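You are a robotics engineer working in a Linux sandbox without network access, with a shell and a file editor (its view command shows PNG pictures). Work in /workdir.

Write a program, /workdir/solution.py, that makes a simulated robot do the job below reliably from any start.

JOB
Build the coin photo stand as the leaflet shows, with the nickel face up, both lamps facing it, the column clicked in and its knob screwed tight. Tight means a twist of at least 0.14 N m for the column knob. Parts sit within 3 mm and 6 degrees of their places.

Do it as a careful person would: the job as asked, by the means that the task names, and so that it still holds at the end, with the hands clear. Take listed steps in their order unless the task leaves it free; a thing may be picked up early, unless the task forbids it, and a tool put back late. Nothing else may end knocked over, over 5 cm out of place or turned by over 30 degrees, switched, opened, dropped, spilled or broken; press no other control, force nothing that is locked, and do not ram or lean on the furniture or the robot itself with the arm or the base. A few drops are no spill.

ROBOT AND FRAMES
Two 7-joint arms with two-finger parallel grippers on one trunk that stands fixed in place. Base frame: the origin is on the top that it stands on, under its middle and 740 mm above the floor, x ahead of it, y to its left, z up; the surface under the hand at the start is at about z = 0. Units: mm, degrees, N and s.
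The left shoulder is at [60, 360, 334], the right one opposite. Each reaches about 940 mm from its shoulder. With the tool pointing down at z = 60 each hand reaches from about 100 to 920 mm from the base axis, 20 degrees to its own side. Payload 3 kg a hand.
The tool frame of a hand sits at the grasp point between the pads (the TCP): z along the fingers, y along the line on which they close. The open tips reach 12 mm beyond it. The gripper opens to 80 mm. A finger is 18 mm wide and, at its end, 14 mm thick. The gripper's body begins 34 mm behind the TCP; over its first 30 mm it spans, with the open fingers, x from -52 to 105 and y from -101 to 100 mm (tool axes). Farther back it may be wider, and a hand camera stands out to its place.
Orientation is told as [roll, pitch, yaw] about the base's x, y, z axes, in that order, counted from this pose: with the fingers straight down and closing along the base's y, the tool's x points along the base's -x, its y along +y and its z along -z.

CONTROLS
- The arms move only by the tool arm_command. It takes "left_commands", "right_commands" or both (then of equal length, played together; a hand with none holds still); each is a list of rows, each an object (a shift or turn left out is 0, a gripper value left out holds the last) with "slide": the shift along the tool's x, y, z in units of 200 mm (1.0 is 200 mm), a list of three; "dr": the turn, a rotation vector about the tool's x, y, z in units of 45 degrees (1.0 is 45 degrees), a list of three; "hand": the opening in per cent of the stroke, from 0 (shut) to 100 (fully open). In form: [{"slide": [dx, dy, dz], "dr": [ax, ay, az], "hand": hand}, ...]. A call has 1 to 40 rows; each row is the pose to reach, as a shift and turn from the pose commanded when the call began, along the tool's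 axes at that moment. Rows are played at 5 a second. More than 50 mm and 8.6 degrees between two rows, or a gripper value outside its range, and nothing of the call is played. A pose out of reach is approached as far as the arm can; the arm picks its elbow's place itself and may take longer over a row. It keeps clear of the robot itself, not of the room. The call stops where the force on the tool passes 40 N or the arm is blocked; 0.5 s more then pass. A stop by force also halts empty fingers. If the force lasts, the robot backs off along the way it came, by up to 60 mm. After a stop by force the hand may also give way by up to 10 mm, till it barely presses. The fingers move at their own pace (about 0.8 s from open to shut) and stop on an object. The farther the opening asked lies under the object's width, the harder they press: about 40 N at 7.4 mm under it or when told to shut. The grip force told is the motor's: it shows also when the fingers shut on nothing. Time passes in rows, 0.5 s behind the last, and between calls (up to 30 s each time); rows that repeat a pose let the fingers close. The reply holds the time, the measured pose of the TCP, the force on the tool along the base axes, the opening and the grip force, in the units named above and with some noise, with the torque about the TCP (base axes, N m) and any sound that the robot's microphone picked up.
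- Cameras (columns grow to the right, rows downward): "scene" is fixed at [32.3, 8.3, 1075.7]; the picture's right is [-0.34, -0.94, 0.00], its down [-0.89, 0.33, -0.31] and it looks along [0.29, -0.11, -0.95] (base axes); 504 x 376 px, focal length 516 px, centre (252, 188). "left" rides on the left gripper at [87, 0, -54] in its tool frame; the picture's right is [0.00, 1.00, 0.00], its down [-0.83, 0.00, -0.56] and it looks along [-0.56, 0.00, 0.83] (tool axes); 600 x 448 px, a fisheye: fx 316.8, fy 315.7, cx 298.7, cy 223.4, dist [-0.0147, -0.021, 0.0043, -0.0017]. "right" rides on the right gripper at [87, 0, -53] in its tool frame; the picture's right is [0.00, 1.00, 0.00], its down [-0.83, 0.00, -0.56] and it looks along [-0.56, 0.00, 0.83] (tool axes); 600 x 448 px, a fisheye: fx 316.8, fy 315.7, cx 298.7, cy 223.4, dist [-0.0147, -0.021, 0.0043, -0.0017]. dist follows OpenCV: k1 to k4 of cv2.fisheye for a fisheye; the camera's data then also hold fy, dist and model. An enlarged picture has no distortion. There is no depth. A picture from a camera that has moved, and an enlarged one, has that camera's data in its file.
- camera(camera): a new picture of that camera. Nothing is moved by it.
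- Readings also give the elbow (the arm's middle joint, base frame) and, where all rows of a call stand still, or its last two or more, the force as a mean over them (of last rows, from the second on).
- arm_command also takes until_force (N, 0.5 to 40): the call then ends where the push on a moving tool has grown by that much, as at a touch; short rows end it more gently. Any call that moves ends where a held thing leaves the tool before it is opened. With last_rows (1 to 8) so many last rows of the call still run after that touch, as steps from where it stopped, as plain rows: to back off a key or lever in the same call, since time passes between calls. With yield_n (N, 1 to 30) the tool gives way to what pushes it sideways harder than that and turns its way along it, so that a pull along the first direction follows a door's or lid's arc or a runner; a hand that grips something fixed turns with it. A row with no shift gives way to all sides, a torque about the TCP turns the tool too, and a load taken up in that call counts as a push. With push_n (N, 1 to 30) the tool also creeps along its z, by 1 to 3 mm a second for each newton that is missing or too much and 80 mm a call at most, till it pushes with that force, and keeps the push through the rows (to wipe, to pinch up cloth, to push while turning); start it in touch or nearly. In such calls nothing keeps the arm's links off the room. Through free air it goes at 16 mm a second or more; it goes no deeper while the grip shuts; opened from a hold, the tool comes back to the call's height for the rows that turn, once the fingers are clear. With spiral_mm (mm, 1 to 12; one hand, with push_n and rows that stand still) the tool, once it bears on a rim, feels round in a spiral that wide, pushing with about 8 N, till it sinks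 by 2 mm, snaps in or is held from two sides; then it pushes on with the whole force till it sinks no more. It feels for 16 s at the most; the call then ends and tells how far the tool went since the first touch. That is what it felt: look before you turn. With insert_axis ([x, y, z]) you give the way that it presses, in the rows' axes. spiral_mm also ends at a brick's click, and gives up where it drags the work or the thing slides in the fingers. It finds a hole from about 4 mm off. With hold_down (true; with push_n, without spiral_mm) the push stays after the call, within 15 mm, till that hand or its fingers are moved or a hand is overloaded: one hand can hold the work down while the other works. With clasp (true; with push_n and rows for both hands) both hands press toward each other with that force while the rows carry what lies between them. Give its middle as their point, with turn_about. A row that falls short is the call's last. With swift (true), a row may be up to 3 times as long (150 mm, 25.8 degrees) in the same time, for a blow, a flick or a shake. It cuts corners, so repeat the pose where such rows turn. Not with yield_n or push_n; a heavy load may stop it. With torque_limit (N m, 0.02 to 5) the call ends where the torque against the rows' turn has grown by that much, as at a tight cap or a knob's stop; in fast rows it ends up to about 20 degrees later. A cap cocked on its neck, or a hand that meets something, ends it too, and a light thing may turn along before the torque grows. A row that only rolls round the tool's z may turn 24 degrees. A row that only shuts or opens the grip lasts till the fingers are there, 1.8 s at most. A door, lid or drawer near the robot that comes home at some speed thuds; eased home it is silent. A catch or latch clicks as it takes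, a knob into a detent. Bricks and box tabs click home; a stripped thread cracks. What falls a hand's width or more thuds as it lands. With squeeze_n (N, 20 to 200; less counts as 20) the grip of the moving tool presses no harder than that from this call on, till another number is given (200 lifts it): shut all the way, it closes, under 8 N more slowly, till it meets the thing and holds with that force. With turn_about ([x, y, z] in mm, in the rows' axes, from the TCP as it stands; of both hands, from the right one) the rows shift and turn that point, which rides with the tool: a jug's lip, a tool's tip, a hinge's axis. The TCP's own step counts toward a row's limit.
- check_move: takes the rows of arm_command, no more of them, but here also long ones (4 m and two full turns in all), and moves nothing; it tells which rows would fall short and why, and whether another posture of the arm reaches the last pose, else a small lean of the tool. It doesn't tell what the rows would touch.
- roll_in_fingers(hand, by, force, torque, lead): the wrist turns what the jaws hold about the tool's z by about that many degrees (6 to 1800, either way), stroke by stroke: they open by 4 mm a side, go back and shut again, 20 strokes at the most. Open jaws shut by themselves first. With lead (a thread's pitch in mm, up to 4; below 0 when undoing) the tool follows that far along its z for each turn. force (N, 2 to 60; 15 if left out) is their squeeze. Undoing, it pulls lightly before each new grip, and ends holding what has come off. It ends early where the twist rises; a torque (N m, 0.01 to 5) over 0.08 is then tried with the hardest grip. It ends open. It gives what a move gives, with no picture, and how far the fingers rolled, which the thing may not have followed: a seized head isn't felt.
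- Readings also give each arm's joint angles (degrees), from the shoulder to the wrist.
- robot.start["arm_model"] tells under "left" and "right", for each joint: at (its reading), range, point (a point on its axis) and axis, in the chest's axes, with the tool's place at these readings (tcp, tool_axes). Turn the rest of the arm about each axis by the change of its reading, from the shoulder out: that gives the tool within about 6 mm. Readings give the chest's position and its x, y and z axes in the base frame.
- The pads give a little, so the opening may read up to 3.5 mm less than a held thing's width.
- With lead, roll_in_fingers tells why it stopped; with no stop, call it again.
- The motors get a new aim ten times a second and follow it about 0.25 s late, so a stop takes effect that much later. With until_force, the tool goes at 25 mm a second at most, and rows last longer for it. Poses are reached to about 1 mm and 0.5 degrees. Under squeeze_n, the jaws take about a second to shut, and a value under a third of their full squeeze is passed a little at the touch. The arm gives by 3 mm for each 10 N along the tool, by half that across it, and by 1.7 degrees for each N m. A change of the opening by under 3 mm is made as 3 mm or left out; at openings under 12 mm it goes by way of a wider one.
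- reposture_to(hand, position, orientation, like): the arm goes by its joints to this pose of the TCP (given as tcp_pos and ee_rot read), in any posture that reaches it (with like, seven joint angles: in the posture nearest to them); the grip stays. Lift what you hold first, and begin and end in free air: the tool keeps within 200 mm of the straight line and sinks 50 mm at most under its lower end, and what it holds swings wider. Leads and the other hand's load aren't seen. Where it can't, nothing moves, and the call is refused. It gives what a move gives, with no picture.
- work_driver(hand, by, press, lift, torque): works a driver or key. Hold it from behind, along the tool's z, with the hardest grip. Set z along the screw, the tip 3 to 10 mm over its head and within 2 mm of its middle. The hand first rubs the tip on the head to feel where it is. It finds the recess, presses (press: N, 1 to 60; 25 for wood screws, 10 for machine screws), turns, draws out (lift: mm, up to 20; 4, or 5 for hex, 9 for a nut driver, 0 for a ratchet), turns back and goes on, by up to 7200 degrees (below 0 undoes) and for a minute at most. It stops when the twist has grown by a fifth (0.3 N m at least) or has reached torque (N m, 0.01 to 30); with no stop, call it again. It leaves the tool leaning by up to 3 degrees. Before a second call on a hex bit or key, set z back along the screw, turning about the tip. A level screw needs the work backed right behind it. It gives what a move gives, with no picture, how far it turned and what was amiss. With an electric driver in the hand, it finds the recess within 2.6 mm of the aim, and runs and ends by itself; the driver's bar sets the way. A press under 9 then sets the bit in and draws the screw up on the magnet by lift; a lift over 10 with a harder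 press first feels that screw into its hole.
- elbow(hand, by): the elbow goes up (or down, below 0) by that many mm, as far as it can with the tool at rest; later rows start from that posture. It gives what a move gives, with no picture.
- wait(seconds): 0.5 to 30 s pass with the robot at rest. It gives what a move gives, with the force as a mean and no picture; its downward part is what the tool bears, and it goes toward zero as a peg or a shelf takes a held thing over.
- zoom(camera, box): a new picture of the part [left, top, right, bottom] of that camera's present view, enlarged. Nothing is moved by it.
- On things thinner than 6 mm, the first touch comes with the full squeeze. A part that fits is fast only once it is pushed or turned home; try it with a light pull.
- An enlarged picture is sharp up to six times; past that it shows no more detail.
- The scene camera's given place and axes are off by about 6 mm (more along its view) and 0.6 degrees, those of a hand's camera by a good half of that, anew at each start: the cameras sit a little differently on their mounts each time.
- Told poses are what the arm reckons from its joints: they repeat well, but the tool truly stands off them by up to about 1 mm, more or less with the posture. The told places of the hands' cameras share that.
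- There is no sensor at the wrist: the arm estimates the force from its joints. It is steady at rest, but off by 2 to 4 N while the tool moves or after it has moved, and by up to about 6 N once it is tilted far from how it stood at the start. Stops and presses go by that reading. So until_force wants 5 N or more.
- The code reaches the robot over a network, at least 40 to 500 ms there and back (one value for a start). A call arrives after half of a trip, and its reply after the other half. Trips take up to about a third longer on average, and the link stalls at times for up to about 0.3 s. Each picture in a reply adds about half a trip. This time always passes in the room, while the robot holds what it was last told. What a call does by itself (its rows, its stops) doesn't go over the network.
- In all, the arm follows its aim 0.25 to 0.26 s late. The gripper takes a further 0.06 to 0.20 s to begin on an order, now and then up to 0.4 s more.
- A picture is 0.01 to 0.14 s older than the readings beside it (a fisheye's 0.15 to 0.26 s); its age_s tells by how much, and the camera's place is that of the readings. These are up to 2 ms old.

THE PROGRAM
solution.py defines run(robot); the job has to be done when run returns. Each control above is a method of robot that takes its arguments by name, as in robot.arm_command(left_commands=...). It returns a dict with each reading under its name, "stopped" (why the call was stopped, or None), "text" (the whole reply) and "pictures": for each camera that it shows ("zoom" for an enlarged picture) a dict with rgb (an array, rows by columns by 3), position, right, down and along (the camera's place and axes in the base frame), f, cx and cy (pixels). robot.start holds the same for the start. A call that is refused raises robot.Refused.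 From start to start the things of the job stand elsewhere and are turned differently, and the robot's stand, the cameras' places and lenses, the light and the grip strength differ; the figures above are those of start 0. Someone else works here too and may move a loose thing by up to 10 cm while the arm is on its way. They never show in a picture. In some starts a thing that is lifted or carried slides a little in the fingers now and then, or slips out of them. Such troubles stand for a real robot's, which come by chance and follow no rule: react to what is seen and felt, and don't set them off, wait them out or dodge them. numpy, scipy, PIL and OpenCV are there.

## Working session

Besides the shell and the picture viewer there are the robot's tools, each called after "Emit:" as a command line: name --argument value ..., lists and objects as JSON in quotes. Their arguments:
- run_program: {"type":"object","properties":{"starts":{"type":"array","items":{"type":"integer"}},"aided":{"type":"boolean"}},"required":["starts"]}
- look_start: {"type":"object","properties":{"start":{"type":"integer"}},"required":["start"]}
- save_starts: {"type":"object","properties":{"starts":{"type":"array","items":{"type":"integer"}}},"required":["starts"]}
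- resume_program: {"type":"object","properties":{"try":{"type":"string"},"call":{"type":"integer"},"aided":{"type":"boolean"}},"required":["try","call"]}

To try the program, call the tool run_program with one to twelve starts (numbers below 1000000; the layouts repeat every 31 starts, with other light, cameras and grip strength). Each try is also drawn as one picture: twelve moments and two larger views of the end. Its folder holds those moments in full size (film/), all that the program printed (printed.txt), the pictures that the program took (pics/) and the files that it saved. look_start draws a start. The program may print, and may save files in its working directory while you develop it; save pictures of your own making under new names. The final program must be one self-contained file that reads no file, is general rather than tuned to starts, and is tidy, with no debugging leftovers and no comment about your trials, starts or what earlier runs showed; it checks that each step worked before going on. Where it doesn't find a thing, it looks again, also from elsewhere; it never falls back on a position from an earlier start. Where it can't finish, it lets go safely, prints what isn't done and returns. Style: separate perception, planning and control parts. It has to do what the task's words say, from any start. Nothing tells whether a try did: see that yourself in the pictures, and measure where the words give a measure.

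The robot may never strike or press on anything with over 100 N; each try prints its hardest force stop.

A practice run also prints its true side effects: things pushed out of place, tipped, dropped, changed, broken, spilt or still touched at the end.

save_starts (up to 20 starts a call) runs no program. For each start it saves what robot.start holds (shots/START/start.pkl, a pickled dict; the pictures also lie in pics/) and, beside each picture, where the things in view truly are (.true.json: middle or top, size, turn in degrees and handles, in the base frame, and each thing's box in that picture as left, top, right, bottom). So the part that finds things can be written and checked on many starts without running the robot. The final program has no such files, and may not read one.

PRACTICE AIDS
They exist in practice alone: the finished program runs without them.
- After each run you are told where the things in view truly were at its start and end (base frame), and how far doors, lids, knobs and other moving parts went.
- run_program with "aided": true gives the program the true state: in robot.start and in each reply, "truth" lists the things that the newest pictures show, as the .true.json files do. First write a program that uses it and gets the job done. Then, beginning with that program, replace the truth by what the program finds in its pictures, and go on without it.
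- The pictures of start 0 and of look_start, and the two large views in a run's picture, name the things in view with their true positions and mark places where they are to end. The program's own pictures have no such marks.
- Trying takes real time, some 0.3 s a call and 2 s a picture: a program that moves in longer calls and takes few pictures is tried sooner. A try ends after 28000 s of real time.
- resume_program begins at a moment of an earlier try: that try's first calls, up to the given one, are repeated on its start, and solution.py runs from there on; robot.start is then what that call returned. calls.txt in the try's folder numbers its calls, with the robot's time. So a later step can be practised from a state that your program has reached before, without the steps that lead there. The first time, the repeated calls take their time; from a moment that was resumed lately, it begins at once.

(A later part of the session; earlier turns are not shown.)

```bash
cd /workdir && cat src/i_task.py
```

```text
# ======================================================================================
# Control: looking round
# ======================================================================================

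CLEAR_HEIGHT = 330.0
# Places of the left tool (x, y, yaw, pitch) from which its camera overlooks the table.
SURVEYS = (((393, 430, 0, 20), (484, 300, 0, 33), (350, 170, 0, 17), (452, 30, 0, 28)),
           ((330, 400, -40, 5), (520, 380, -60, 15), (480, 150, -120, 10), (300, 60, -60, 10)))
SEARCH_ORDER = (BASE, LEAFLET, STAGE_BOARD, CAMERA_BOARD, ARM, SPACER, STAGE, COLUMN, CAMERA, TUBE, CAPSULE,
                KNOB, LAMP)


def note(*words):
    pass


def detail(thing):
    return thing.centre, thing.shape.radius + 8


class Scout:
    """Moves the hands' cameras about and keeps the model of the world up to date."""

    def __init__(self, robot):
        self.world = World()
        self.arms = {side: Arm(robot, side, self.world) for side in SIDES}
        self.arm = self.arms["left"]

    def use(self, side):
        """Makes one arm the working arm; the other gets out of its way."""
        for arm in self.arms.values():
            if arm.side != side:
                arm.park()
        self.arm = self.arms[side]
        return self.arm

    def survey(self, stations):
        """Views of the whole table from above."""
        views = []
        for side in sorted(SIDES, key=lambda side: side != self.arm.side):
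            arm, sign = self.use(side), SIDES[side]
            for x, y, yaw, pitch in stations:
                tool = shift(x, sign * y, 318) @ turn(Z, sign * yaw) @ turn(Y, pitch) @ DOWN
                posture = best_posture(side, tool, [], self.world.obstacles(side), arm.posture)[0]
                if posture is not None:
                    arm.travel(tool, posture)
                    views += arm.look()
        return views

    def view(self, thing, earlier, details=1):
        """Views of a thing from a good place that differs from the earlier ones."""
        arm = self.arm
        for tool, posture in plan_look(self.world, arm.side, arm.posture, thing, earlier):
            with suppress(NoWay):
                arm.travel(tool, posture)
                return arm.look(*[detail(thing)] * details)
        return []

    def missing(self):
        return [kind for kind in SEARCH_ORDER if self.world.count(kind) < max(1, STEPS.count(kind))]

    def search(self, views, hints=()):
        """Looks in some views for all things whose place isn't known."""
        world = self.world
        for kind in self.missing():
            wanted = max(1, STEPS.count(kind)) - world.count(kind)
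            for score, thing in find(kind, views, world.things, wanted, hints):
                note("found", kind.name, score, thing.centre, thing.pose[:3, 2])
                world.add(thing)

    def explore(self):
        """Finds all things, and how the cameras sit on their mounts."""
        world = self.world
        for arm in self.arms.values():
            arm.go(raised(arm.tool, max(0, CLEAR_HEIGHT - arm.tool[2, 3])))
        views = []
        for stations in SURVEYS:
            views += self.survey(stations)
            if not world.count(BASE):
                world.things = [thing for _, thing in find(BASE, views, [])]
                for base in world.things:
                    calibrate(base, views, (8, 5, 3, 2, 1.2, 0.8))
            self.search(views)
            if not self.missing():
                break
        if not world.count(BASE) or not world.count(LEAFLET):
            raise Setback("the stand's base or the leaflet can't be found")
        world.wall, world.unexplored = find_wall(views), [LOW_LAYER] * bool(self.missing())
        base = world.the(BASE)
        for side in sorted(SIDES, key=lambda side: side != self.arm.side):
            self.use(side)
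            close = []
            for _ in range(3):
                close += self.view(base, close)
            views += close
        calibrate(base, views, (2, 1.2, 0.8, 0.5, 0.35), world.blockers(base))
        self.search(views)
        world.unexplored = []
        for part in world.loose_parts():
            part.views = best_views(part.kind, part.centre, views, 6)
            measure(part, part.views, world.blockers(part))
            if part.kind is LAMP:
                turn_lamp_right(part, views, world.blockers(part))

    def check_others(self, views, *ignore):
        """Raises if a view shows that a thing near the hand has been moved."""
        for thing in self.world.loose_parts():
            if thing not in ignore and has_left(thing, views[:1], self.world.blockers(thing)):
                raise Misplaced(thing)

    def search_seats(self, lost):
        """Looks for a lost part in and over the seats that it was near."""
        world, kind = self.world, lost.kind
        for seat in world.free_seats(kind) if world.count(BASE) else ():
            goal, views = Thing(kind, world.seat_pose(seat)), []
            if kind in self.missing() and length((goal.centre - lost.centre)[:2]) < 60:
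                for _ in range(2):
                    views += self.view(goal, views)
                part = find_at_seat(kind, goal.pose, views, world.blockers())
                if part:
                    world.add(part)
                    if is_home(part, goal.pose) and kind not in FASTENED:
                        part.pose, part.seat = goal.pose, seat

    def find_again(self, lost=None):
        """Looks for what is missing: first round where it was last seen, then all over the table."""
        world, views = self.world, []
        world.unexplored = [LOW_LAYER]
        if lost:
            self.search_seats(lost)
        for stations in (None, *SURVEYS)[not lost:]:
            if not self.missing():
                break
            if stations:
                views += self.survey(stations)
            for _ in range(0 if stations else 3):
                views += self.view(Thing(SURROUNDINGS, pose(lost.centre * (1, 1, 0))), views, 0)
            world.things = [thing for thing in world.things if thing.seat is not None
                            or not thing.kind.seats or not has_left(thing, views, world.blockers(thing))]
            self.search(views, [lost.centre] if lost else [])
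        world.unexplored = []


# ======================================================================================
# Control: the job
# ======================================================================================

HOVER = 9.0
SEATED = 1.5
GENTLE = 14.0
KNOB_TORQUE, KNOB_LEAD = 0.22, 1.0


class Builder(Scout):
    """Carries out the leaflet's steps."""

    def build(self):
        """Returns the steps that are not done."""
        self.explore()
        for index, kind in enumerate(STEPS):
            if not self.fit(kind, STEPS[:index + 1].count(kind)):
                return STEPS[index:]
        return ()

    def fit(self, kind, count):
        """Brings parts of a kind to their seats till so many are there; returns whether it did."""
        def is_done():
            return len(kind.seats) - len(world.free_seats(kind)) >= count

        world, lost = self.world, None
        world.failures = []
        for attempt in range(12):
            note("==", kind.name, attempt)
            try:
                self.withdraw()
                self.grasp = None
                if lost or world.count(kind) < count or not world.count(BASE):
                    world.forget(lost)
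                    last_seen, lost = lost, None
                    self.find_again(last_seen)
                parts = [part for part in world.loose_parts() if part.kind is kind]
                if parts and world.count(BASE) and not is_done():
                    self.handle(parts[attempt // 3 % len(parts)], max(0.3, 0.48 - 0.05 * attempt))
            except Misplaced as error:
                note("SETBACK", error)
                lost = error.thing
            except Setback as error:
                note("SETBACK", error)
                if self.grasp:
                    world.failures.append((self.grasp, np.inf if isinstance(error, NoWay) else 4))
            if is_done():
                return True
        return False

    def handle(self, part, needed):
        """Takes a part to its seat or nearer to it; if it is shut in, moves its neighbour instead."""
        transfer = self.fetch(part, plan_transfer, needed)
        if transfer is None:
            neighbour = in_the_way(self.world, part)
            transfer = neighbour and self.fetch(neighbour, plan_moving, needed)
        if transfer is None:
            raise Setback(f"there is no way to grasp the {part.kind.name}")
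        self.deliver(transfer)

    def withdraw(self):
        """After a setback, puts back what the hand holds and lifts the hand off the work."""
        arm = self.arm
        if arm.held:
            arm.move(raised(arm.tool, 20 + self.world.depth(arm.held)), SLOW)
            self.deliver(self.way_back)
        if arm.opening < 8:
            arm.open(30)
        if spare_room(arm.tool[None], arm.opening, None, self.world.obstacles(arm.side)).min() < 12:
            arm.move(pose(40 * way_out(arm.tool)) @ arm.tool, SLOW)

    def inspect(self, part, views, needed):
        """Refines a part's pose with new views, if they show that it is still there."""
        blockers = self.world.blockers(part)
        trial = part.at(part.pose)
        support = measure(trial, views, blockers)
        note("inspect", support, trial.centre - part.centre)
        if support < needed or length(trial.centre - part.centre) > 8:
            raise Misplaced(part)
        self.check_others(views, part)
        if length(trial.centre - part.centre) > 3:
            part.pose, part.views = trial.pose, []
        part.views = views + part.views[:4]
        measure(part, part.views, blockers)

    def examine(self, part, needed):
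        """Looks at a part from near; from two sides unless it lies flat."""
        seen = []
        for index in range(2):
            views = self.view(part, seen) if index == 0 or not is_flat(part) else []
            if views:
                self.inspect(part, views, needed)
                seen += views
        if part.kind is LAMP:
            turn_lamp_right(part, part.views, self.world.blockers(part))

    def fetch(self, part, planner, needed):
        """Takes a part up; returns the transfer that is planned for it, or None if there is none."""
        def plan(method, cost_of_change):
            unroll(part)
            return method(self.world, part, {side: cost_of_change * (side != self.arm.side) for side in SIDES})

        draft = plan(plan_usual, 1.5)
        if draft:
            self.use(draft.pick.side)
        self.examine(part, needed)
        transfer = plan(planner, 5)
        if transfer:
            note("plan", transfer.pick.side, transfer.cost, "tilts", angle_between(transfer.pick.tool[:3, 2], -Z), angle_between(transfer.place.tool[:3, 2], -Z), "seat" if transfer.seat is not None else transfer.goal[:3, 3])
            self.pick_up(part, transfer.pick, transfer.hold, needed)
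        return transfer

    def pick_up(self, part, pick, hold, needed):
        arm, self.grasp = self.use(pick.side), pick
        approach, rise = inverse(part.pose) @ pick.tool, 30 + self.world.depth(part)
        arm.open(pick.opening)
        arm.travel(pose(APPROACH * way_out(pick.tool)) @ pick.tool, pick.posture)
        self.inspect(part, arm.look(detail(part)), needed)
        tool = part.pose @ approach
        arm.go(pose((APPROACH - 5) * way_out(tool)) @ tool, SLOW)
        if not arm.move(tool, SLOW, until_force=10):
            raise Setback("the fingers met something")
        try:
            arm.take(part, hold.width, tool @ inverse(hold.tool))
        except Setback:
            arm.open(pick.opening + 6)
            raise
        self.way_back, part.views = Transfer(pick, pick, hold, part.pose, None, 0), []
        arm.go(raised(arm.commanded, rise), SLOW)
        arm.go(raised(arm.commanded, 30))

    def check_hold(self):
        """Measures how the part sits in the fingers; returns the views."""
        arm, part = self.arm, self.arm.held
        views = arm.look((part.pose[:3, 3], length(part.shape.high[:2]) + 14), detail(part))
        before = arm.hold
        support = measure_held(part, arm.tool, views, self.world.blockers(part))
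        arm.hold = inverse(arm.tool) @ part.pose
        note("held", support, pose_to_twist(arm.hold @ inverse(before)))
        return views

    def aim(self, transfer):
        """Measures the held part and its seat in the same views; returns the part's goal."""
        world, part, views = self.world, self.arm.held, self.check_hold()
        if transfer.seat is None:
            return transfer.goal
        base = world.the(BASE)
        trial = base.at(base.pose)
        support = measure_base(trial, views, world.blockers(base))
        note("base", support, pose_to_twist(inverse(base.pose) @ trial.pose))
        if support < 0.35:
            raise Misplaced(base)
        world.move_base(trial.pose)
        seat = world.seat_pose(transfer.seat)
        if part.kind is CAMERA:
            guide = world.the(ARM)
            support = fit_pose(guide, views, (2, 1.2, 0.7, 0.45), guide.pose, (1.5, 1.5, 0.3, 0.3, 0.3, 2), world.blockers(guide))
            note("guide", support, pose_to_twist(inverse(world.seat_pose(guide.seat)) @ guide.pose))
            seat[:2, 3] = (guide.pose @ inverse(guide.seat) @ transfer.seat)[:2, 3]
        return min((seat @ twin for twin in part.kind.twins), key=lambda goal: np.abs(goal - transfer.goal)[:3, :3].sum())

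    def lower(self, goal, entry):
        """Lowers the held part onto or into its goal till it meets something."""
        arm, part = self.arm, self.arm.held
        arm.go(raised(goal, entry + 5) @ inverse(arm.hold), SLOW)
        miss = (goal[:3, 3] - part.pose[:3, 3]) * (1, 1, 0)
        note("miss", miss)
        line = pose(miss * (np.abs(miss) > 0.6)) @ goal @ inverse(arm.hold)
        if arm.move(raised(line, max(entry - 12, -5)), CREEP, until_force=9) and entry > 7:
            arm.move(raised(line, -5), 4, until_force=11)
        note("down", pose_to_twist(inverse(goal) @ part.pose))

    def insert(self, transfer):
        """Brings the held part home; returns its goal, or None if it doesn't go in."""
        arm, part, kind = self.arm, self.arm.held, self.arm.held.kind

        def gap():
            return part.pose[2, 3] - goal[2, 3] - kind.thread

        goal = self.aim(transfer)
        arm.go(raised(goal, kind.entry + HOVER) @ inverse(arm.hold), SLOW)
        goal, arm.heard, stalls = self.aim(transfer), "", 0
        self.lower(goal, kind.entry)
        while gap() > SEATED and stalls < 2:
            before = gap()
            if stalls and before > max(SEATED + 1, kind.entry - kind.thread - 4):
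                arm.press(GENTLE, 8, spiral_mm=3)
            else:
                arm.press(kind.push if stalls else GENTLE, 8 + int(before / 3))
            self.check_hold()
            stalls = 0 if gap() < before - 1.5 else stalls + 1
            note("gap", pose_to_twist(inverse(goal) @ part.pose))
        if kind is COLUMN and gap() < 6:
            for _ in range(3):
                if "snap" not in arm.heard:
                    arm.press(kind.push, 8)
            return goal if "snap" in arm.heard else None
        return goal if gap() < SEATED + 1 else None

    def tighten(self):
        """Screws the knob down; returns whether it got tight."""
        for _ in range(6):
            self.arm.screw(KNOB_TORQUE, KNOB_LEAD)
            if self.arm.stopped:
                return "torque asked for" in self.arm.text
        return False

    def confirm(self, part):
        """Whether a part is seen at its place; before it says no, it looks from other sides."""
        views = self.arm.look(detail(part))
        for look_again in (True, True, False):
            seen = find_at_seat(part.kind, part.pose, views, self.world.blockers(part))
            if seen and is_home(seen, part.pose):
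                return True
            views += self.view(part, views) if look_again else []
        return False

    def deliver(self, transfer):
        """Carries the held part to its seat or to a place to set it down, and lets it go there."""
        arm, part, self.grasp = self.arm, self.arm.held, transfer.place
        entry = part.kind.entry if transfer.seat is not None else 0
        like = posture_near(arm.side, raised(transfer.place.tool, entry + 28), transfer.place.posture)
        arm.travel(raised(transfer.goal, entry + 28) @ inverse(arm.hold), like)
        if transfer.seat is None:
            goal = self.aim(transfer)
            self.lower(goal, 0)
        else:
            for _ in range(3):
                goal = self.insert(transfer)
                if goal is not None:
                    break
                arm.go(raised(arm.tool, transfer.goal[2, 3] + entry + 22 - part.pose[2, 3]), SLOW)
            else:
                raise Setback(f"the {part.kind.name} doesn't go in")
        tight = part.kind is not KNOB or transfer.seat is None or self.tighten()
        arm.open(transfer.place.opening)
        part.pose = settled(part.at(goal)) if transfer.seat is None else goal
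        arm.go(pose(25 * way_out(arm.tool)) @ arm.tool, SLOW)
        arm.go(pose(30 * way_out(arm.tool)) @ arm.commanded)
        if transfer.seat is not None:
            if not (tight and self.confirm(part)):
                raise Misplaced(part)
            part.seat = transfer.seat


def run(robot):
    builder, undone = Builder(robot), STEPS
    try:
        undone = builder.build()
    except Setback as error:
        print(f"Stopped: {error}.")
    with suppress(Setback):
        if undone:
            builder.withdraw()
        builder.arm.park()
    print("Not fitted: " + ", ".join(kind.name for kind in undone) if undone else "The stand is built.")
```

```bash
cd /workdir && cat src/h_control.py
```

```text
# ======================================================================================
# Control: one arm
# ======================================================================================

STROKE = 80.0
FAST, SLOW, CREEP = 30.0, 5.0, 2.0      # mm for each row of a move


class Setback(Exception):
    """A step did not go as planned."""


class NoWay(Setback):
    """An arm can't get to a place."""


class Misplaced(Setback):
    """A thing is not where it was."""

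    def __init__(self, thing):
        super().__init__(f"the {thing.kind.name} is not where it was")
        self.thing = thing


class Arm:
    """An arm with its gripper and its camera."""

    def __init__(self, robot, side, world):
        self.robot, self.side, self.world = robot, side, world
        self.mount_error = np.eye(4)
        self.held = self.hold = self.width = None       # the part in the fingers, its pose there, its width
        self.commanded, self.heard = np.eye(4), ""
        self.read(robot.start)

    def read(self, reply):
        """Takes in a reply's readings and notices a part that has left the fingers."""
        def value(name):
            return np.array(reply[f"{self.side}_{name}"], float)

        rotation = Rotation.from_euler("xyz", value("ee_rot"), degrees=True).as_matrix()
        self.tool = pose(value("tcp_pos"), rotation) @ DOWN
        self.opening, self.stopped, self.text = float(value("gripper_width")), reply["stopped"], reply["text"]
        self.world.postures[self.side] = self.posture = value("joint angles")
        self.heard += " ".join(line for line in self.text.splitlines() if line.startswith("heard"))
        if apart(self.commanded, self.tool) > 2:
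            self.commanded = self.tool
        if self.held:
            part, self.held.pose = self.held, self.tool @ self.hold
            if self.opening < self.width - 6:
                self.held = None
                raise Misplaced(part)

    def command(self, rows, **options):
        self.read(self.robot.arm_command(**{f"{self.side}_commands": rows}, **options))

    def rest(self, seconds):
        self.read(self.robot.wait(seconds=seconds))

    def rows_for(self, tools):
        steps = [pose_to_twist(inverse(self.commanded) @ tool) for tool in tools]
        return [{"slide": list(step[:3] / 200), "dr": list(step[3:] / 45)} for step in steps]

    def follow(self, tools, **options):
        """Moves the tool through poses that lie close together; returns whether nothing stopped it."""
        rows, self.commanded = self.rows_for(tools), tools[-1]
        self.command(rows, **options)
        if not self.stopped and apart(self.tool, tools[-1]) > 4:
            raise NoWay("the arm falls short")
        return not self.stopped

    def move(self, goal, pace=FAST, **options):
        """Moves the tool along a straight line; returns whether nothing stopped it."""
        start = self.commanded
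        twist = pose_to_twist(inverse(start) @ goal)
        count = int(max(length(twist[:3]) / pace, length(twist[3:]) / min(pace, 6))) + 1
        line = [start @ twist_to_pose(twist * (index + 1) / count) for index in range(count)]
        if all(self.follow(line[first:first + 40], **options) for first in range(0, count, 40)):
            return True
        done = (inverse(start) @ self.tool)[:3, 3] @ twist[:3] / (twist[:3] @ twist[:3] + 1e-9)
        self.commanded = start @ twist_to_pose(twist * np.clip(done, 0, 1))
        self.rest(0.5)
        return False

    def go(self, goal, pace=FAST):
        """A straight move that is to meet nothing."""
        if not self.move(goal, pace):
            raise Setback("the hand met something")

    def travel(self, tool, like):
        """Goes round the obstacles to a tool pose, in the posture that is nearest to a given one."""
        goal, refused = posture_near(self.side, tool, like), []
        load = self.held and Body(self.held.shape, self.hold)
        obstacles = self.world.obstacles(self.side, self.held, parked=False)
        for _ in range(0 if goal is None else 8):
            route = Router(self.side, self.posture, goal, self.opening, load, obstacles, refused).plan()
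            if route is None:
                break
            try:
                for posture in waypoints(self.side, route):
                    self.take_posture(posture)
                return
            except self.robot.Refused:
                if not self.steer(posture, obstacles):
                    refused.append(posture)
                elif apart(self.tool, tool) < 4:
                    return
        raise NoWay("the arm finds no way there")

    def steer(self, posture, obstacles):
        """Leads only the tool along the way to a posture; returns whether it got there."""
        tools = tool_path(self.side, self.posture, posture)
        verdict = self.robot.check_move(**{f"{self.side}_commands": self.rows_for(tools[::-2][::-1])})
        if "fall short" in verdict["text"]:
            return False
        room = min(15, arm_room(self.side, self.posture, obstacles)[0] - 5)
        for first in range(0, len(tools), 4):
            if not self.follow(tools[first:first + 4]):
                raise Setback("the arm met something")
            if arm_room(self.side, self.posture, obstacles)[0] < room:
                return False
        return True

    def take_posture(self, posture):
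        tool = forward(self.side, posture)[0][0]
        angles = Rotation.from_matrix((tool @ DOWN)[:3, :3]).as_euler("xyz", degrees=True)
        reply = self.robot.reposture_to(hand=self.side, position=list(tool[:3, 3]), orientation=list(angles),
                                        like=list(posture))
        self.commanded = tool
        self.read(reply)
        if self.stopped:
            self.rest(1)
            raise Setback("the arm met something")

    def park(self):
        if np.abs(self.posture - PARKED).max() > 8:
            self.travel(forward(self.side, PARKED)[0][0], PARKED)

    def open(self, opening):
        self.held = None
        self.command([{"hand": 100 * min(opening / STROKE, 1)}])

    def take(self, part, width, place):
        """Shuts the fingers on a part, which that brings to a given pose."""
        self.command([{"hand": 0}] * 4, squeeze_n=part.kind.squeeze)
        if not -4.5 < self.opening - width < 2.5:
            raise Setback(f"the fingers did not close on the {part.kind.name}")
        self.held, self.hold, self.width, part.pose = part, inverse(self.tool) @ place, self.opening, place

    def press(self, force, rows, **options):
        """Pushes straight down."""
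        self.commanded = np.eye(4)
        self.command([{}] * min(rows, 40), push_n=force, insert_axis=list(-self.tool[2, :3]), **options)

    def screw(self, torque, lead):
        """Turns what the fingers hold, for a while or till it is tight."""
        self.held, self.commanded = None, np.eye(4)
        self.read(self.robot.roll_in_fingers(hand=self.side, by=1800, force=20, torque=torque, lead=lead))

    def look(self, *details):
        """A wide view, and an enlarged one of each detail, which is a point and a radius."""
        self.rest(0.5)
        hand = [Body(fingers(self.opening), self.tool), Body(PALM, self.tool)]
        wide = View(self.robot.camera(camera=self.side)["pictures"][self.side], self.mount_error, hand)
        views = [wide]
        for point, radius in details:
            middle = wide.project(point)
            half = max(30, radius * wide.focal[0] / length(point - wide.pose[:3, 3]))
            corners = np.clip([middle - half, middle + half], 0, wide.size)
            if np.all(corners[1] - corners[0] > 30):
                reply = self.robot.zoom(camera=self.side, box=[int(value) for value in corners.flat])
                views.append(View(reply["pictures"]["zoom"], self.mount_error, hand))
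        return views
```

```bash
cd /workdir && cat src/g_plan.py
```

```text
# ======================================================================================
# Planning: free space, grasps and routes
# ======================================================================================

NEAR = 25.0
EITHER = dict.fromkeys(SIDES, 0)        # the arms that may be used, each with its cost
APPROACH = 30.0
# The room above the table that may be taken by anything, and by a loose part.
HIGH_LAYER, LOW_LAYER = (Body(Shape([Prism(400, 900, 0, height, 530)]), np.eye(4)) for height in (268, 160))


@lru_cache
def hand_points(opening):
    """Points on the hand in the tool frame, and the room that each should keep."""
    parts = ((fingers(opening), 6, 0.0), (PALM, 11, 1.5), (WRIST, 20, 8))
    points = [np.concatenate([np.concatenate([solid.surface(step), solid.rims()]) for solid in shape.solids])
              for shape, step, _ in parts]
    return np.concatenate(points), np.concatenate([np.full(len(some), room)
                                                   for some, (_, _, room) in zip(points, parts)])


def way_out(tool):
    """The direction, as near to upward as can be, in which open fingers leave a part."""
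    return unit(Z - tool[2, 1] * tool[:3, 1])


def raised(tool, height):
    return shift(z=height) @ tool


class Hold(NamedTuple):
    """A way to hold a part, with the tool's pose in the part's frame."""
    cost: float
    width: float
    tool: np.ndarray


class Grasp(NamedTuple):
    """An arm at the place where it takes a part or lets it go."""
    side: str
    tool: np.ndarray
    posture: np.ndarray
    opening: float
    cost: float


class Transfer(NamedTuple):
    """Taking a part up and bringing it to a goal, which is a seat or a place to set it down."""
    pick: Grasp
    place: Grasp
    hold: Hold
    goal: np.ndarray
    seat: np.ndarray | None
    cost: float


class World:
    """What stands where, and how much room that leaves."""

    def __init__(self):
        self.things = []
        self.postures = {side: PARKED for side in SIDES}
        self.wall = NEAREST_WALL
        self.unexplored = [HIGH_LAYER]
        self.failures = []          # the grasps that failed in the present step, each with its penalty

    def the(self, kind):
        return next(thing for thing in self.things if thing.kind is kind)

    def count(self, kind):
        return sum(thing.kind is kind for thing in self.things)

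    def loose_parts(self):
        return [thing for thing in self.things if thing.kind.seats and thing.seat is None]

    def free_seats(self, kind):
        return [seat for seat in kind.seats if not any(thing.seat is seat for thing in self.things)]

    def forget(self, thing):
        self.things = [other for other in self.things if other is not thing]

    def add(self, thing):
        self.things.append(thing)
        if thing.kind is BASE:
            for part in self.things:
                if part.seat is not None:
                    part.pose = thing.pose @ part.seat

    def move_base(self, place):
        """Gives the base a new pose; the parts on it go along."""
        base = self.the(BASE)
        motion = place @ inverse(base.pose)
        for thing in self.things:
            if thing is base or thing.seat is not None:
                thing.pose = motion @ thing.pose

    def doubt(self, grasp):
        """The cost of a grasp for being like others that have failed."""
        return sum(penalty for failed, penalty in self.failures
                   if failed.side == grasp.side and apart(failed.tool, grasp.tool) < 12)

    def blockers(self, *ignore):
        return [thing.bulk for thing in self.things if thing not in ignore]

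    def obstacles(self, side, *ignore, parked=True):
        other = next(name for name in SIDES if name != side)
        arm = arm_body(other, tuple(PARKED if parked else self.postures[other]))
        return [*room_bodies(self.wall), *self.unexplored, arm, *self.blockers(*ignore)]

    def seat_pose(self, seat):
        return self.the(BASE).pose @ seat

    def depth(self, part):
        """How far a loose part reaches down into one of its seats."""
        offsets = [part.pose[:3, 3] - self.seat_pose(seat)[:3, 3] for seat in part.kind.seats]
        return max([0] + [part.kind.entry - z for x, y, z in offsets if np.hypot(x, y) < 6])


@lru_cache
def room_bodies(wall):
    """The table, the walls, the shelf and the robot's fixed parts."""
    prisms = [Prism(2000, 2000, -200, 0), Prism(200, 2000, 0, 2000, 970), Prism(200, 2000, 715, 2000, 700),
              Prism(2000, 200, 0, 2000, 0, wall - 200), *ROBOT_FEET.shape.solids]
    return [Body(Shape([prism]), np.eye(4)) for prism in prisms]


@lru_cache
def arm_body(side, posture):
    tools, balls = forward(side, posture)
    centres, radii = [*balls[0], transform(tools[0], -60 * Z)], [*BALL_RADII, 115]
    return Body(Shape([Prism(radius, None, z - radius, z + radius, x, y)
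                       for (x, y, z), radius in zip(centres, radii)]), np.eye(4))


def gaps(points, rooms, obstacles):
    """For each obstacle and each set of points, the least spare room, up to NEAR."""
    spare = np.full((len(obstacles), len(points)), NEAR)
    reach = rooms.max() + NEAR
    low, high = points.min((0, 1)) - reach, points.max((0, 1)) + reach
    for row, body in zip(spare, obstacles):
        corners = transform(body.pose, body.shape.vertices)
        first, last = corners.min(0), corners.max(0)
        if np.all(first < high) and np.all(last > low):
            near = (points > first - reach) & (points < last + reach)
            sets, members = np.nonzero(near[..., 0] & near[..., 1] & near[..., 2])
            np.minimum.at(row, sets, body.distance(points[sets, members]) - rooms[members])
    return spare


def nearness(room):
    return 3 * np.maximum(0, 1 - room / 9) ** 2


def crowding(tools, opening, obstacles):
    """The cost of the hand's nearness to obstacles at these tool poses; infinite where it touches."""
    points, rooms = hand_points(round(opening))
    spare = gaps(np.array([transform(tool, points) for tool in tools]), rooms, obstacles).min(1)
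    return np.inf if spare.min() < 0 else nearness(spare).sum()


def arm_room(side, postures, obstacles):
    """The least room round an arm's links in each posture."""
    return gaps(forward(side, postures)[1], BALL_RADII, obstacles).min(0)


def best_posture(side, tool, ends, obstacles, start=None):
    """The best posture at a tool pose from which the arm also gets to the poses `ends`, and its cost."""
    found = postures_for(side, tool)
    costs = strain(found) + (0 if start is None else np.abs(found - start).max(1) / 90)
    order = np.argsort(costs)[:60:2]
    if len(order) == 0:
        return None, np.inf
    for index in order[arm_room(side, found[order], obstacles) > 18][:6]:
        others = [posture_near(side, end, found[index]) for end in ends]
        if all(other is not None and np.abs(other - found[index]).max() < 45
               and arm_room(side, other, obstacles) > 10 for other in others):
            return found[index], costs[index] + strain(np.array([found[index], *others])).max() / 2
    return None, np.inf


def points_down(tool):
    return tool[2, 2] < -0.2 and abs(tool[2, 1]) < 0.6


def tilt_cost(tools):
    return (angle_between(tools[..., :3, 2], -Z) / 35) ** 2


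def grasps_at(tool, width, rise, obstacles, sides):
    """For each arm that can, the grasp at a tool pose which it can enter and leave from above."""
    if not points_down(tool):
        return []
    sweep = [pose(step * way_out(tool)) @ tool for step in (0, 15, 35, 65)]
    cost, opening = np.inf, width
    for spare, extra in ((13, 0), (7, 1.5)):
        if cost > 2 + extra:
            cost, opening = min((cost, opening),
                                (extra + crowding(sweep, width + spare, obstacles[sides[0]]), width + spare))
    if cost == np.inf:
        return []
    found = [(side, *best_posture(side, tool, [raised(tool, rise)], obstacles[side])) for side in sides]
    return [Grasp(side, tool, posture, opening, cost + tilt_cost(tool) + effort) for side, posture, effort in found
            if posture is not None]


def contact(kind, grip, tool):
    """The points, one for each square mm, at which a finger's pad bears on a part."""
    pad = transform(tool, PAD + grip.width / 2 * Y)
    touched = pad[kind.shape.distance(pad) < 0.7]
    slips_off = kind.round and not (np.any(touched[:, 0] > 3) and np.any(touched[:, 0] < -3))
    return touched[:0] if slips_off else touched


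@lru_cache
def usual_holds(kind):
    """The holds that suit the fitting of a kind of part, the best first."""
    found = []
    for grip in kind.grips:
        for tilt in grip.tilts:
            for back in (0, 5, 10, 14) if abs(tilt) >= 30 else (0,):
                tool = pose(grip.point) @ turn(Z, grip.heading) @ DOWN @ turn(Y, tilt) @ shift(z=-back)
                if len(contact(kind, grip, tool)) >= 36:
                    found.append(Hold(grip.cost + min(abs(tilt), 30) / 6 + back / 5, grip.width, tool))
    return sorted(found, key=lambda hold: hold.cost)


@lru_cache
def all_holds(kind):
    """Holds all over a kind of part; they cost more the less they touch and the further off its middle."""
    found = []
    for grip in {grip.heading: grip for grip in kind.grips}.values():
        frame = turn(Z, grip.heading)
        corners = transform(inverse(frame), kind.shape.vertices)
        xs, zs = (spread(corners[:, axis].min(), corners[:, axis].max(), np.ptp(corners[:, axis]) / 7) for axis in (0, 2))
        for x, z, tilt in itertools.product(xs, zs, range(0, 360, 15)):
            tool = frame @ shift(x, 0, z) @ turn(Y, tilt) @ shift(z=-PAD[:, 2].max())
            touched = contact(kind, grip, tool)
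            if len(touched) >= 32:
                lever = length(cross(touched.mean(0) - kind.shape.centre, tool[:3, 1]))
                found.append(Hold(200 / len(touched) + lever / 12, grip.width, tool))
    return found


def approaches(part, hold):
    """The tool poses, with their costs, that lead to a hold. Closing fingers right a leaning part a little."""
    rolls = (0,) if is_flat(part, 4) else (0, 10, -10)
    tools = [(place @ hold.tool @ about(8 * Z, turn(X, roll)), abs(roll) / 4)
             for roll in rolls for place in same_poses(part)]
    return [(tool, cost) for tool, cost in tools if points_down(tool)]


def holds_with_room(world, part):
    """Of all holds of a part, the best ones among those for which the hand has room."""
    obstacles, found = world.obstacles("left"), []
    for hold in all_holds(part.kind):
        with suppress(ValueError):
            tools, costs = map(np.array, zip(*approaches(part, hold)))
            room = spare_room(tools, hold.width + 7, None, obstacles)
            found.append((hold.cost + (costs + tilt_cost(tools) + nearness(room))[room > 0].min(), hold))
    return [hold for _, hold in sorted(found, key=lambda entry: entry[0])[:60]]


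def picks(world, part, hold, sides):
    """For each arm that can, its best grasp of a part in a given hold; the best first."""
    obstacles = {side: world.obstacles(side) for side in sides}
    found = sorted((grasp._replace(cost=grasp.cost + cost + sides[grasp.side] + world.doubt(grasp))
                    for tool, cost in approaches(part, hold)
                    for grasp in grasps_at(tool, hold.width, 90, obstacles, list(sides))), key=lambda grasp: grasp.cost)
    return [grasp for index, grasp in enumerate(found)
            if grasp.cost < np.inf and all(grasp.side != better.side for better in found[:index])]


def best_place(world, part, goals, hold, side, rise):
    """The best grasp for letting a part go at one of the goals, and that goal."""
    others = world.obstacles(side, part)
    found = [(grasp._replace(cost=grasp.cost + world.doubt(grasp)), goal) for goal in goals
             for grasp in grasps_at(goal @ hold.tool, hold.width, rise, {side: [*others, Body(part.shape, goal)]}, [side])]
    return min(found, key=lambda entry: entry[0].cost, default=(None, None))


def plan_fitting(world, part, sides, limit):
    """The best transfer of a part straight to a free seat, if one costs less than the limit."""
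    kind, best = part.kind, None
    for hold in usual_holds(kind):
        camera_below = hold.tool[2, 0] < -0.6
        if hold.cost >= limit or camera_below or kind is KNOB and hold.tool[2, 2] > -0.999:
            continue
        for pick in picks(world, part, hold, sides):
            for seat in world.free_seats(kind) if hold.cost + pick.cost < limit else ():
                goals = [world.seat_pose(seat) @ twin for twin in kind.twins]
                place, goal = best_place(world, part, goals, hold, pick.side, kind.entry + 45)
                if place and hold.cost + pick.cost + place.cost < limit:
                    limit = hold.cost + pick.cost + place.cost
                    best = Transfer(pick, place, hold, goal, seat, limit)
    return best


def free_spots(world, part):
    """Places on the table or on a board where a part may be set down, the best first."""
    grid = np.array([(x, y, 0.0) for x in range(170, 620, 20) for y in range(-520, 340, 20)])
    boards = [thing for thing in world.things if thing.kind in (STAGE_BOARD, CAMERA_BOARD)]
    for board in boards:
        inset = np.abs(transform(inverse(board.pose), grid)[:, :2]) - board.shape.high[:2]
        grid[inset.max(1) < -25, 2] = BOARD_TOP
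    others = [body for body in world.obstacles("left", part) if body.shape.high[2] > 0]
    low, high = (np.min([body.distance(grid + z * Z) for body in others], 0) for z in (4, 60))
    on_board = grid[:, 2] > 0
    holders = [Body(Shape(board.shape.solids[1:]), board.pose) for board in boards]
    low[on_board] = np.min([body.distance(grid[on_board] + 4 * Z)
                            for body in (*holders, *world.blockers(part, *boards))], 0)
    worth = (np.minimum(low, 70) + np.minimum(high, 110) - length(grid - world.the(BASE).centre) / 8
             - np.maximum(0, 280 - grid[:, 0]))
    spots = []
    for index in np.argsort(-worth):
        if low[index] > 42 and all(length(grid[index] - spot) > 55 for spot in spots):
            spots.append(grid[index])
    return spots[:14]


def plan_setting_down(world, part, sides, holds, rest, is_useful, first_will_do=False):
    """The best transfer that sets a part down in a given way of resting, at a useful place."""
    kind, best, limit = part.kind, None, np.inf
    spots = free_spots(world, part)
    for hold in holds:
        slants = {tuple(np.round((twin @ hold.tool)[2, :3], 1)): twin for twin in same_poses(part.at(rest))}
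        twins = [twin for slant, twin in slants.items() if abs(slant[1]) < 0.15 and slant[2] < 0]
        for pick in picks(world, part, hold, sides) if twins and hold.cost + 4 < limit else ():
            for rank, spot in enumerate(spots):
                so_far = hold.cost + pick.cost + rank / 3
                if so_far + 2 >= limit:
                    break
                goals = [resting(kind, turn(Z, heading) @ twin, spot, spot[2])
                         for heading in range(0, 360, 30) for twin in twins]
                place, goal = best_place(world, part, goals, hold, pick.side, 60)
                if place and so_far + place.cost < limit:
                    now, part.pose = part.pose, settled(part.at(goal))
                    if is_useful():
                        limit = so_far + place.cost
                        best = Transfer(pick, place, hold, goal, None, limit)
                    part.pose = now
                    if best and first_will_do:
                        return best
    return best


def plan_usual(world, part, sides):
    """A part goes straight to its seat if a good grasp allows it; else it is first stood up or turned."""
    def fitting(arms=EITHER, limit=20):
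        return plan_fitting(world, part, arms, limit)

    def standing(arms=EITHER):
        return plan_setting_down(world, part, arms, holds, UPRIGHT, fitting)

    kind, holds = part.kind, usual_holds(part.kind)
    height = abs(part.pose[2, 2]) if kind.reversible else part.pose[2, 2]
    lying = min((kind.rests + kind.rare_rests)[1:], key=lambda rest: abs(rest[2, 2]) - rest[2, :2] @ part.pose[2, :2])
    return (height > -0.3 and (fitting(sides) or standing(sides))
            or height < 0.7 and plan_setting_down(world, part, sides, holds, lying, standing, True)
            or fitting(sides, np.inf))


def plan_moving(world, part, sides):
    """A transfer that takes a part, in any hold, from a tight place to a free one."""
    def is_useful():
        return plan_usual(world, part, EITHER)

    holds = holds_with_room(world, part)
    return (plan_setting_down(world, part, sides, holds, settled(part), is_useful, True)
            or plan_setting_down(world, part, sides, holds, part.pose, is_useful, True))


def plan_transfer(world, part, sides):
    return plan_usual(world, part, sides) or plan_moving(world, part, sides)


def in_the_way(world, part):
    """A loose part that has to be moved before another can be grasped, or None."""
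    for other in sorted(world.loose_parts(), key=lambda other: other.distance(part.centre)):
        if other is not part and other.distance(part.centre) < 130:
            world.forget(other)
            helps = plan_transfer(world, part, EITHER)
            world.add(other)
            if helps:
                return other
    return None


def plan_look(world, side, start, thing, earlier=()):
    """Tool poses and postures from which a hand's camera sees a thing well, the best first."""
    obstacles, blockers = world.obstacles(side), world.blockers(thing)
    points = thing.shape.lines[1][thin_out(len(thing.shape.lines[1]), 80)]
    points = transform(thing.pose, points[points[:, 2] > 2])
    options = []
    for heading, slant, distance in itertools.product(range(0, 360, 30), (12, 36), (140, 200, 290)):
        tool = turn(Z, heading) @ DOWN @ turn(Y, 24 - slant)
        sight = tool[:3, :3] @ turn(Y, -24)[:3, 2]
        eye = thing.centre - (distance + thing.shape.radius) * sight
        tool[:3, 3] = eye - tool[:3, :3] @ CAMERA_MOUNT[:3, 3]
        hidden = np.any([body.hides(points, eye) for body in blockers], 0).mean()
        alike = sum(max(0, 1 - angle_between(sight, view.pose[:3, 2]) / 50) for view in earlier)
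        edge_on = 1 - abs(sight @ thing.pose[:3, 1]) if thing.kind is LAMP else 0
        options.append((8 * hidden + 5 * alike + 5 * edge_on + distance / 70 - slant / 30, tool))
    found = []
    for cost, tool in sorted(options, key=lambda option: option[0]):
        if len(found) < 6 and spare_room(tool[None], 80, None, obstacles).min() > 16:
            posture, effort = best_posture(side, tool, [], obstacles, start)
            found += [] if posture is None else [(cost + effort, tool, posture)]
    return [option[1:] for option in sorted(found, key=lambda option: option[0])]


def spare_room(tools, opening, load, obstacles):
    """The least room round the hand and its load, a body in the tool frame, at each tool pose."""
    points, rooms = hand_points(round(opening))
    if load is not None:
        carried = np.concatenate([solid.rims() for solid in load.shape.solids] + [load.shape.skin[0][::3]])
        points = np.concatenate([points, transform(load.pose, carried)])
        rooms = np.concatenate([rooms, np.zeros(len(carried))])
    placed = points @ tools[:, :3, :3].transpose(0, 2, 1) + tools[:, None, :3, 3]
    return gaps(placed, rooms, obstacles).min(0)


class Router:
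    """Finds a way for an arm from one posture to another, as straight moves of its joints."""

    def __init__(self, side, start, goal, opening, load, obstacles, refused=()):
        self.side, self.ends, self.refused = side, np.array([start, goal]), refused
        self.opening, self.load, self.obstacles = opening, load, obstacles
        self.room_at_ends = self.room(self.ends)

    def room(self, postures):
        hand = spare_room(forward(self.side, postures)[0], self.opening, self.load, self.obstacles)
        return np.minimum(hand, arm_room(self.side, postures, self.obstacles) + 8)

    def is_free(self, route):
        """Whether a route keeps its distance; near an end that is tight it may keep less."""
        for first, last in zip(route, route[1:]):
            steps = np.linspace(first, last, int(np.abs(last - first).max() / 2.5) + 2)
            from_ends = np.abs(steps[:, None] - self.ends).max(2)
            needed = np.minimum(20, (self.room_at_ends + 0.4 * from_ends).min(1) - 2)
            if (any(np.abs(steps - posture).max(1).min() < 5 for posture in self.refused)
                    or any(np.any(self.room(steps[some]) < needed[some]) for some in (np.s_[::5], np.s_[:]))):
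                return False
        return True

    def exits(self, posture):
        """The free ways from a posture straight up, the shortest first."""
        tool = forward(self.side, posture)[0][0]
        higher = (posture_near(self.side, raised(tool, height), posture) for height in (60, 130, 210))
        return [[posture], *([posture, end] for end in higher if end is not None and self.is_free([posture, end]))]

    def plan(self):
        if self.room_at_ends[1] < -3:
            return None
        if self.is_free(self.ends):
            return list(self.ends)
        ups, downs = (self.exits(end) for end in self.ends)
        middle = self.ends.mean(0)
        for between in ([], [np.r_[middle[0], READY[1:6], middle[6]]], [np.r_[READY[:6], middle[6]]]):
            for up, down in sorted(itertools.product(range(len(ups)), range(len(downs))), key=sum):
                if self.is_free([ups[up][-1], *between, downs[down][-1]]):
                    return ups[up] + between + downs[down][::-1]
        route = self.grow(ups, downs)
        return route and self.shorten(route)

    def grow(self, ups, downs):
        """Grows branches from both ends in random directions till two of them can be joined."""
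        chance, middle = np.random.default_rng(0), self.ends.mean(0)
        for attempt in range(400):
            mine, theirs = (ups, downs) if attempt % 2 else (downs, ups)
            aim = np.clip(middle + chance.normal(0, 15 + attempt / 8, 7), JOINT_LOW + 10, JOINT_HIGH - 10)
            branch = min(mine, key=lambda branch: length(branch[-1] - aim))
            aim = branch[-1] + (aim - branch[-1]) * min(1, 50 / length(aim - branch[-1]))
            tool = forward(self.side, aim)[0][0]
            if tool[2, 2] < -0.3 and tool[2, 3] < 650 and self.is_free([branch[-1], aim]):
                mine.append([*branch, aim])
                other = min(theirs, key=lambda branch: length(branch[-1] - aim))
                if self.is_free([aim, other[-1]]):
                    return mine[-1] + other[::-1] if mine is ups else other + mine[-1][::-1]
        return None

    def shorten(self, route):
        short = route[:1]
        while len(route) > 1:
            skip = next(index for index in range(len(route) - 1, 0, -1)
                        if index == 1 or self.is_free([route[0], route[index]]))
            route = route[skip:]
            short.append(route[0])
        return short


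def waypoints(side, route):
    """A route's postures and enough between them to keep each move short."""
    for first, last in zip(route, route[1:]):
        ends = forward(side, np.array([first, last]))[0][:, :3, 3]
        count = int(max(np.abs(last - first)[:6].max() / 50, abs(last - first)[6] / 100, length(ends[1] - ends[0]) / 300))
        yield from np.linspace(first, last, count + 2)[1:]


def tool_path(side, first, last):
    """The tool's poses, each a short step apart, on the straight move of the joints between two postures."""
    tools = forward(side, np.linspace(first, last, 200))[0]
    path = [tools[0]]
    for tool in tools:
        twist = pose_to_twist(inverse(path[-1]) @ tool)
        if length(twist[:3]) > 20 or length(twist[3:]) > 5:
            path.append(tool)
    return [*path[1:], tools[-1]]
```

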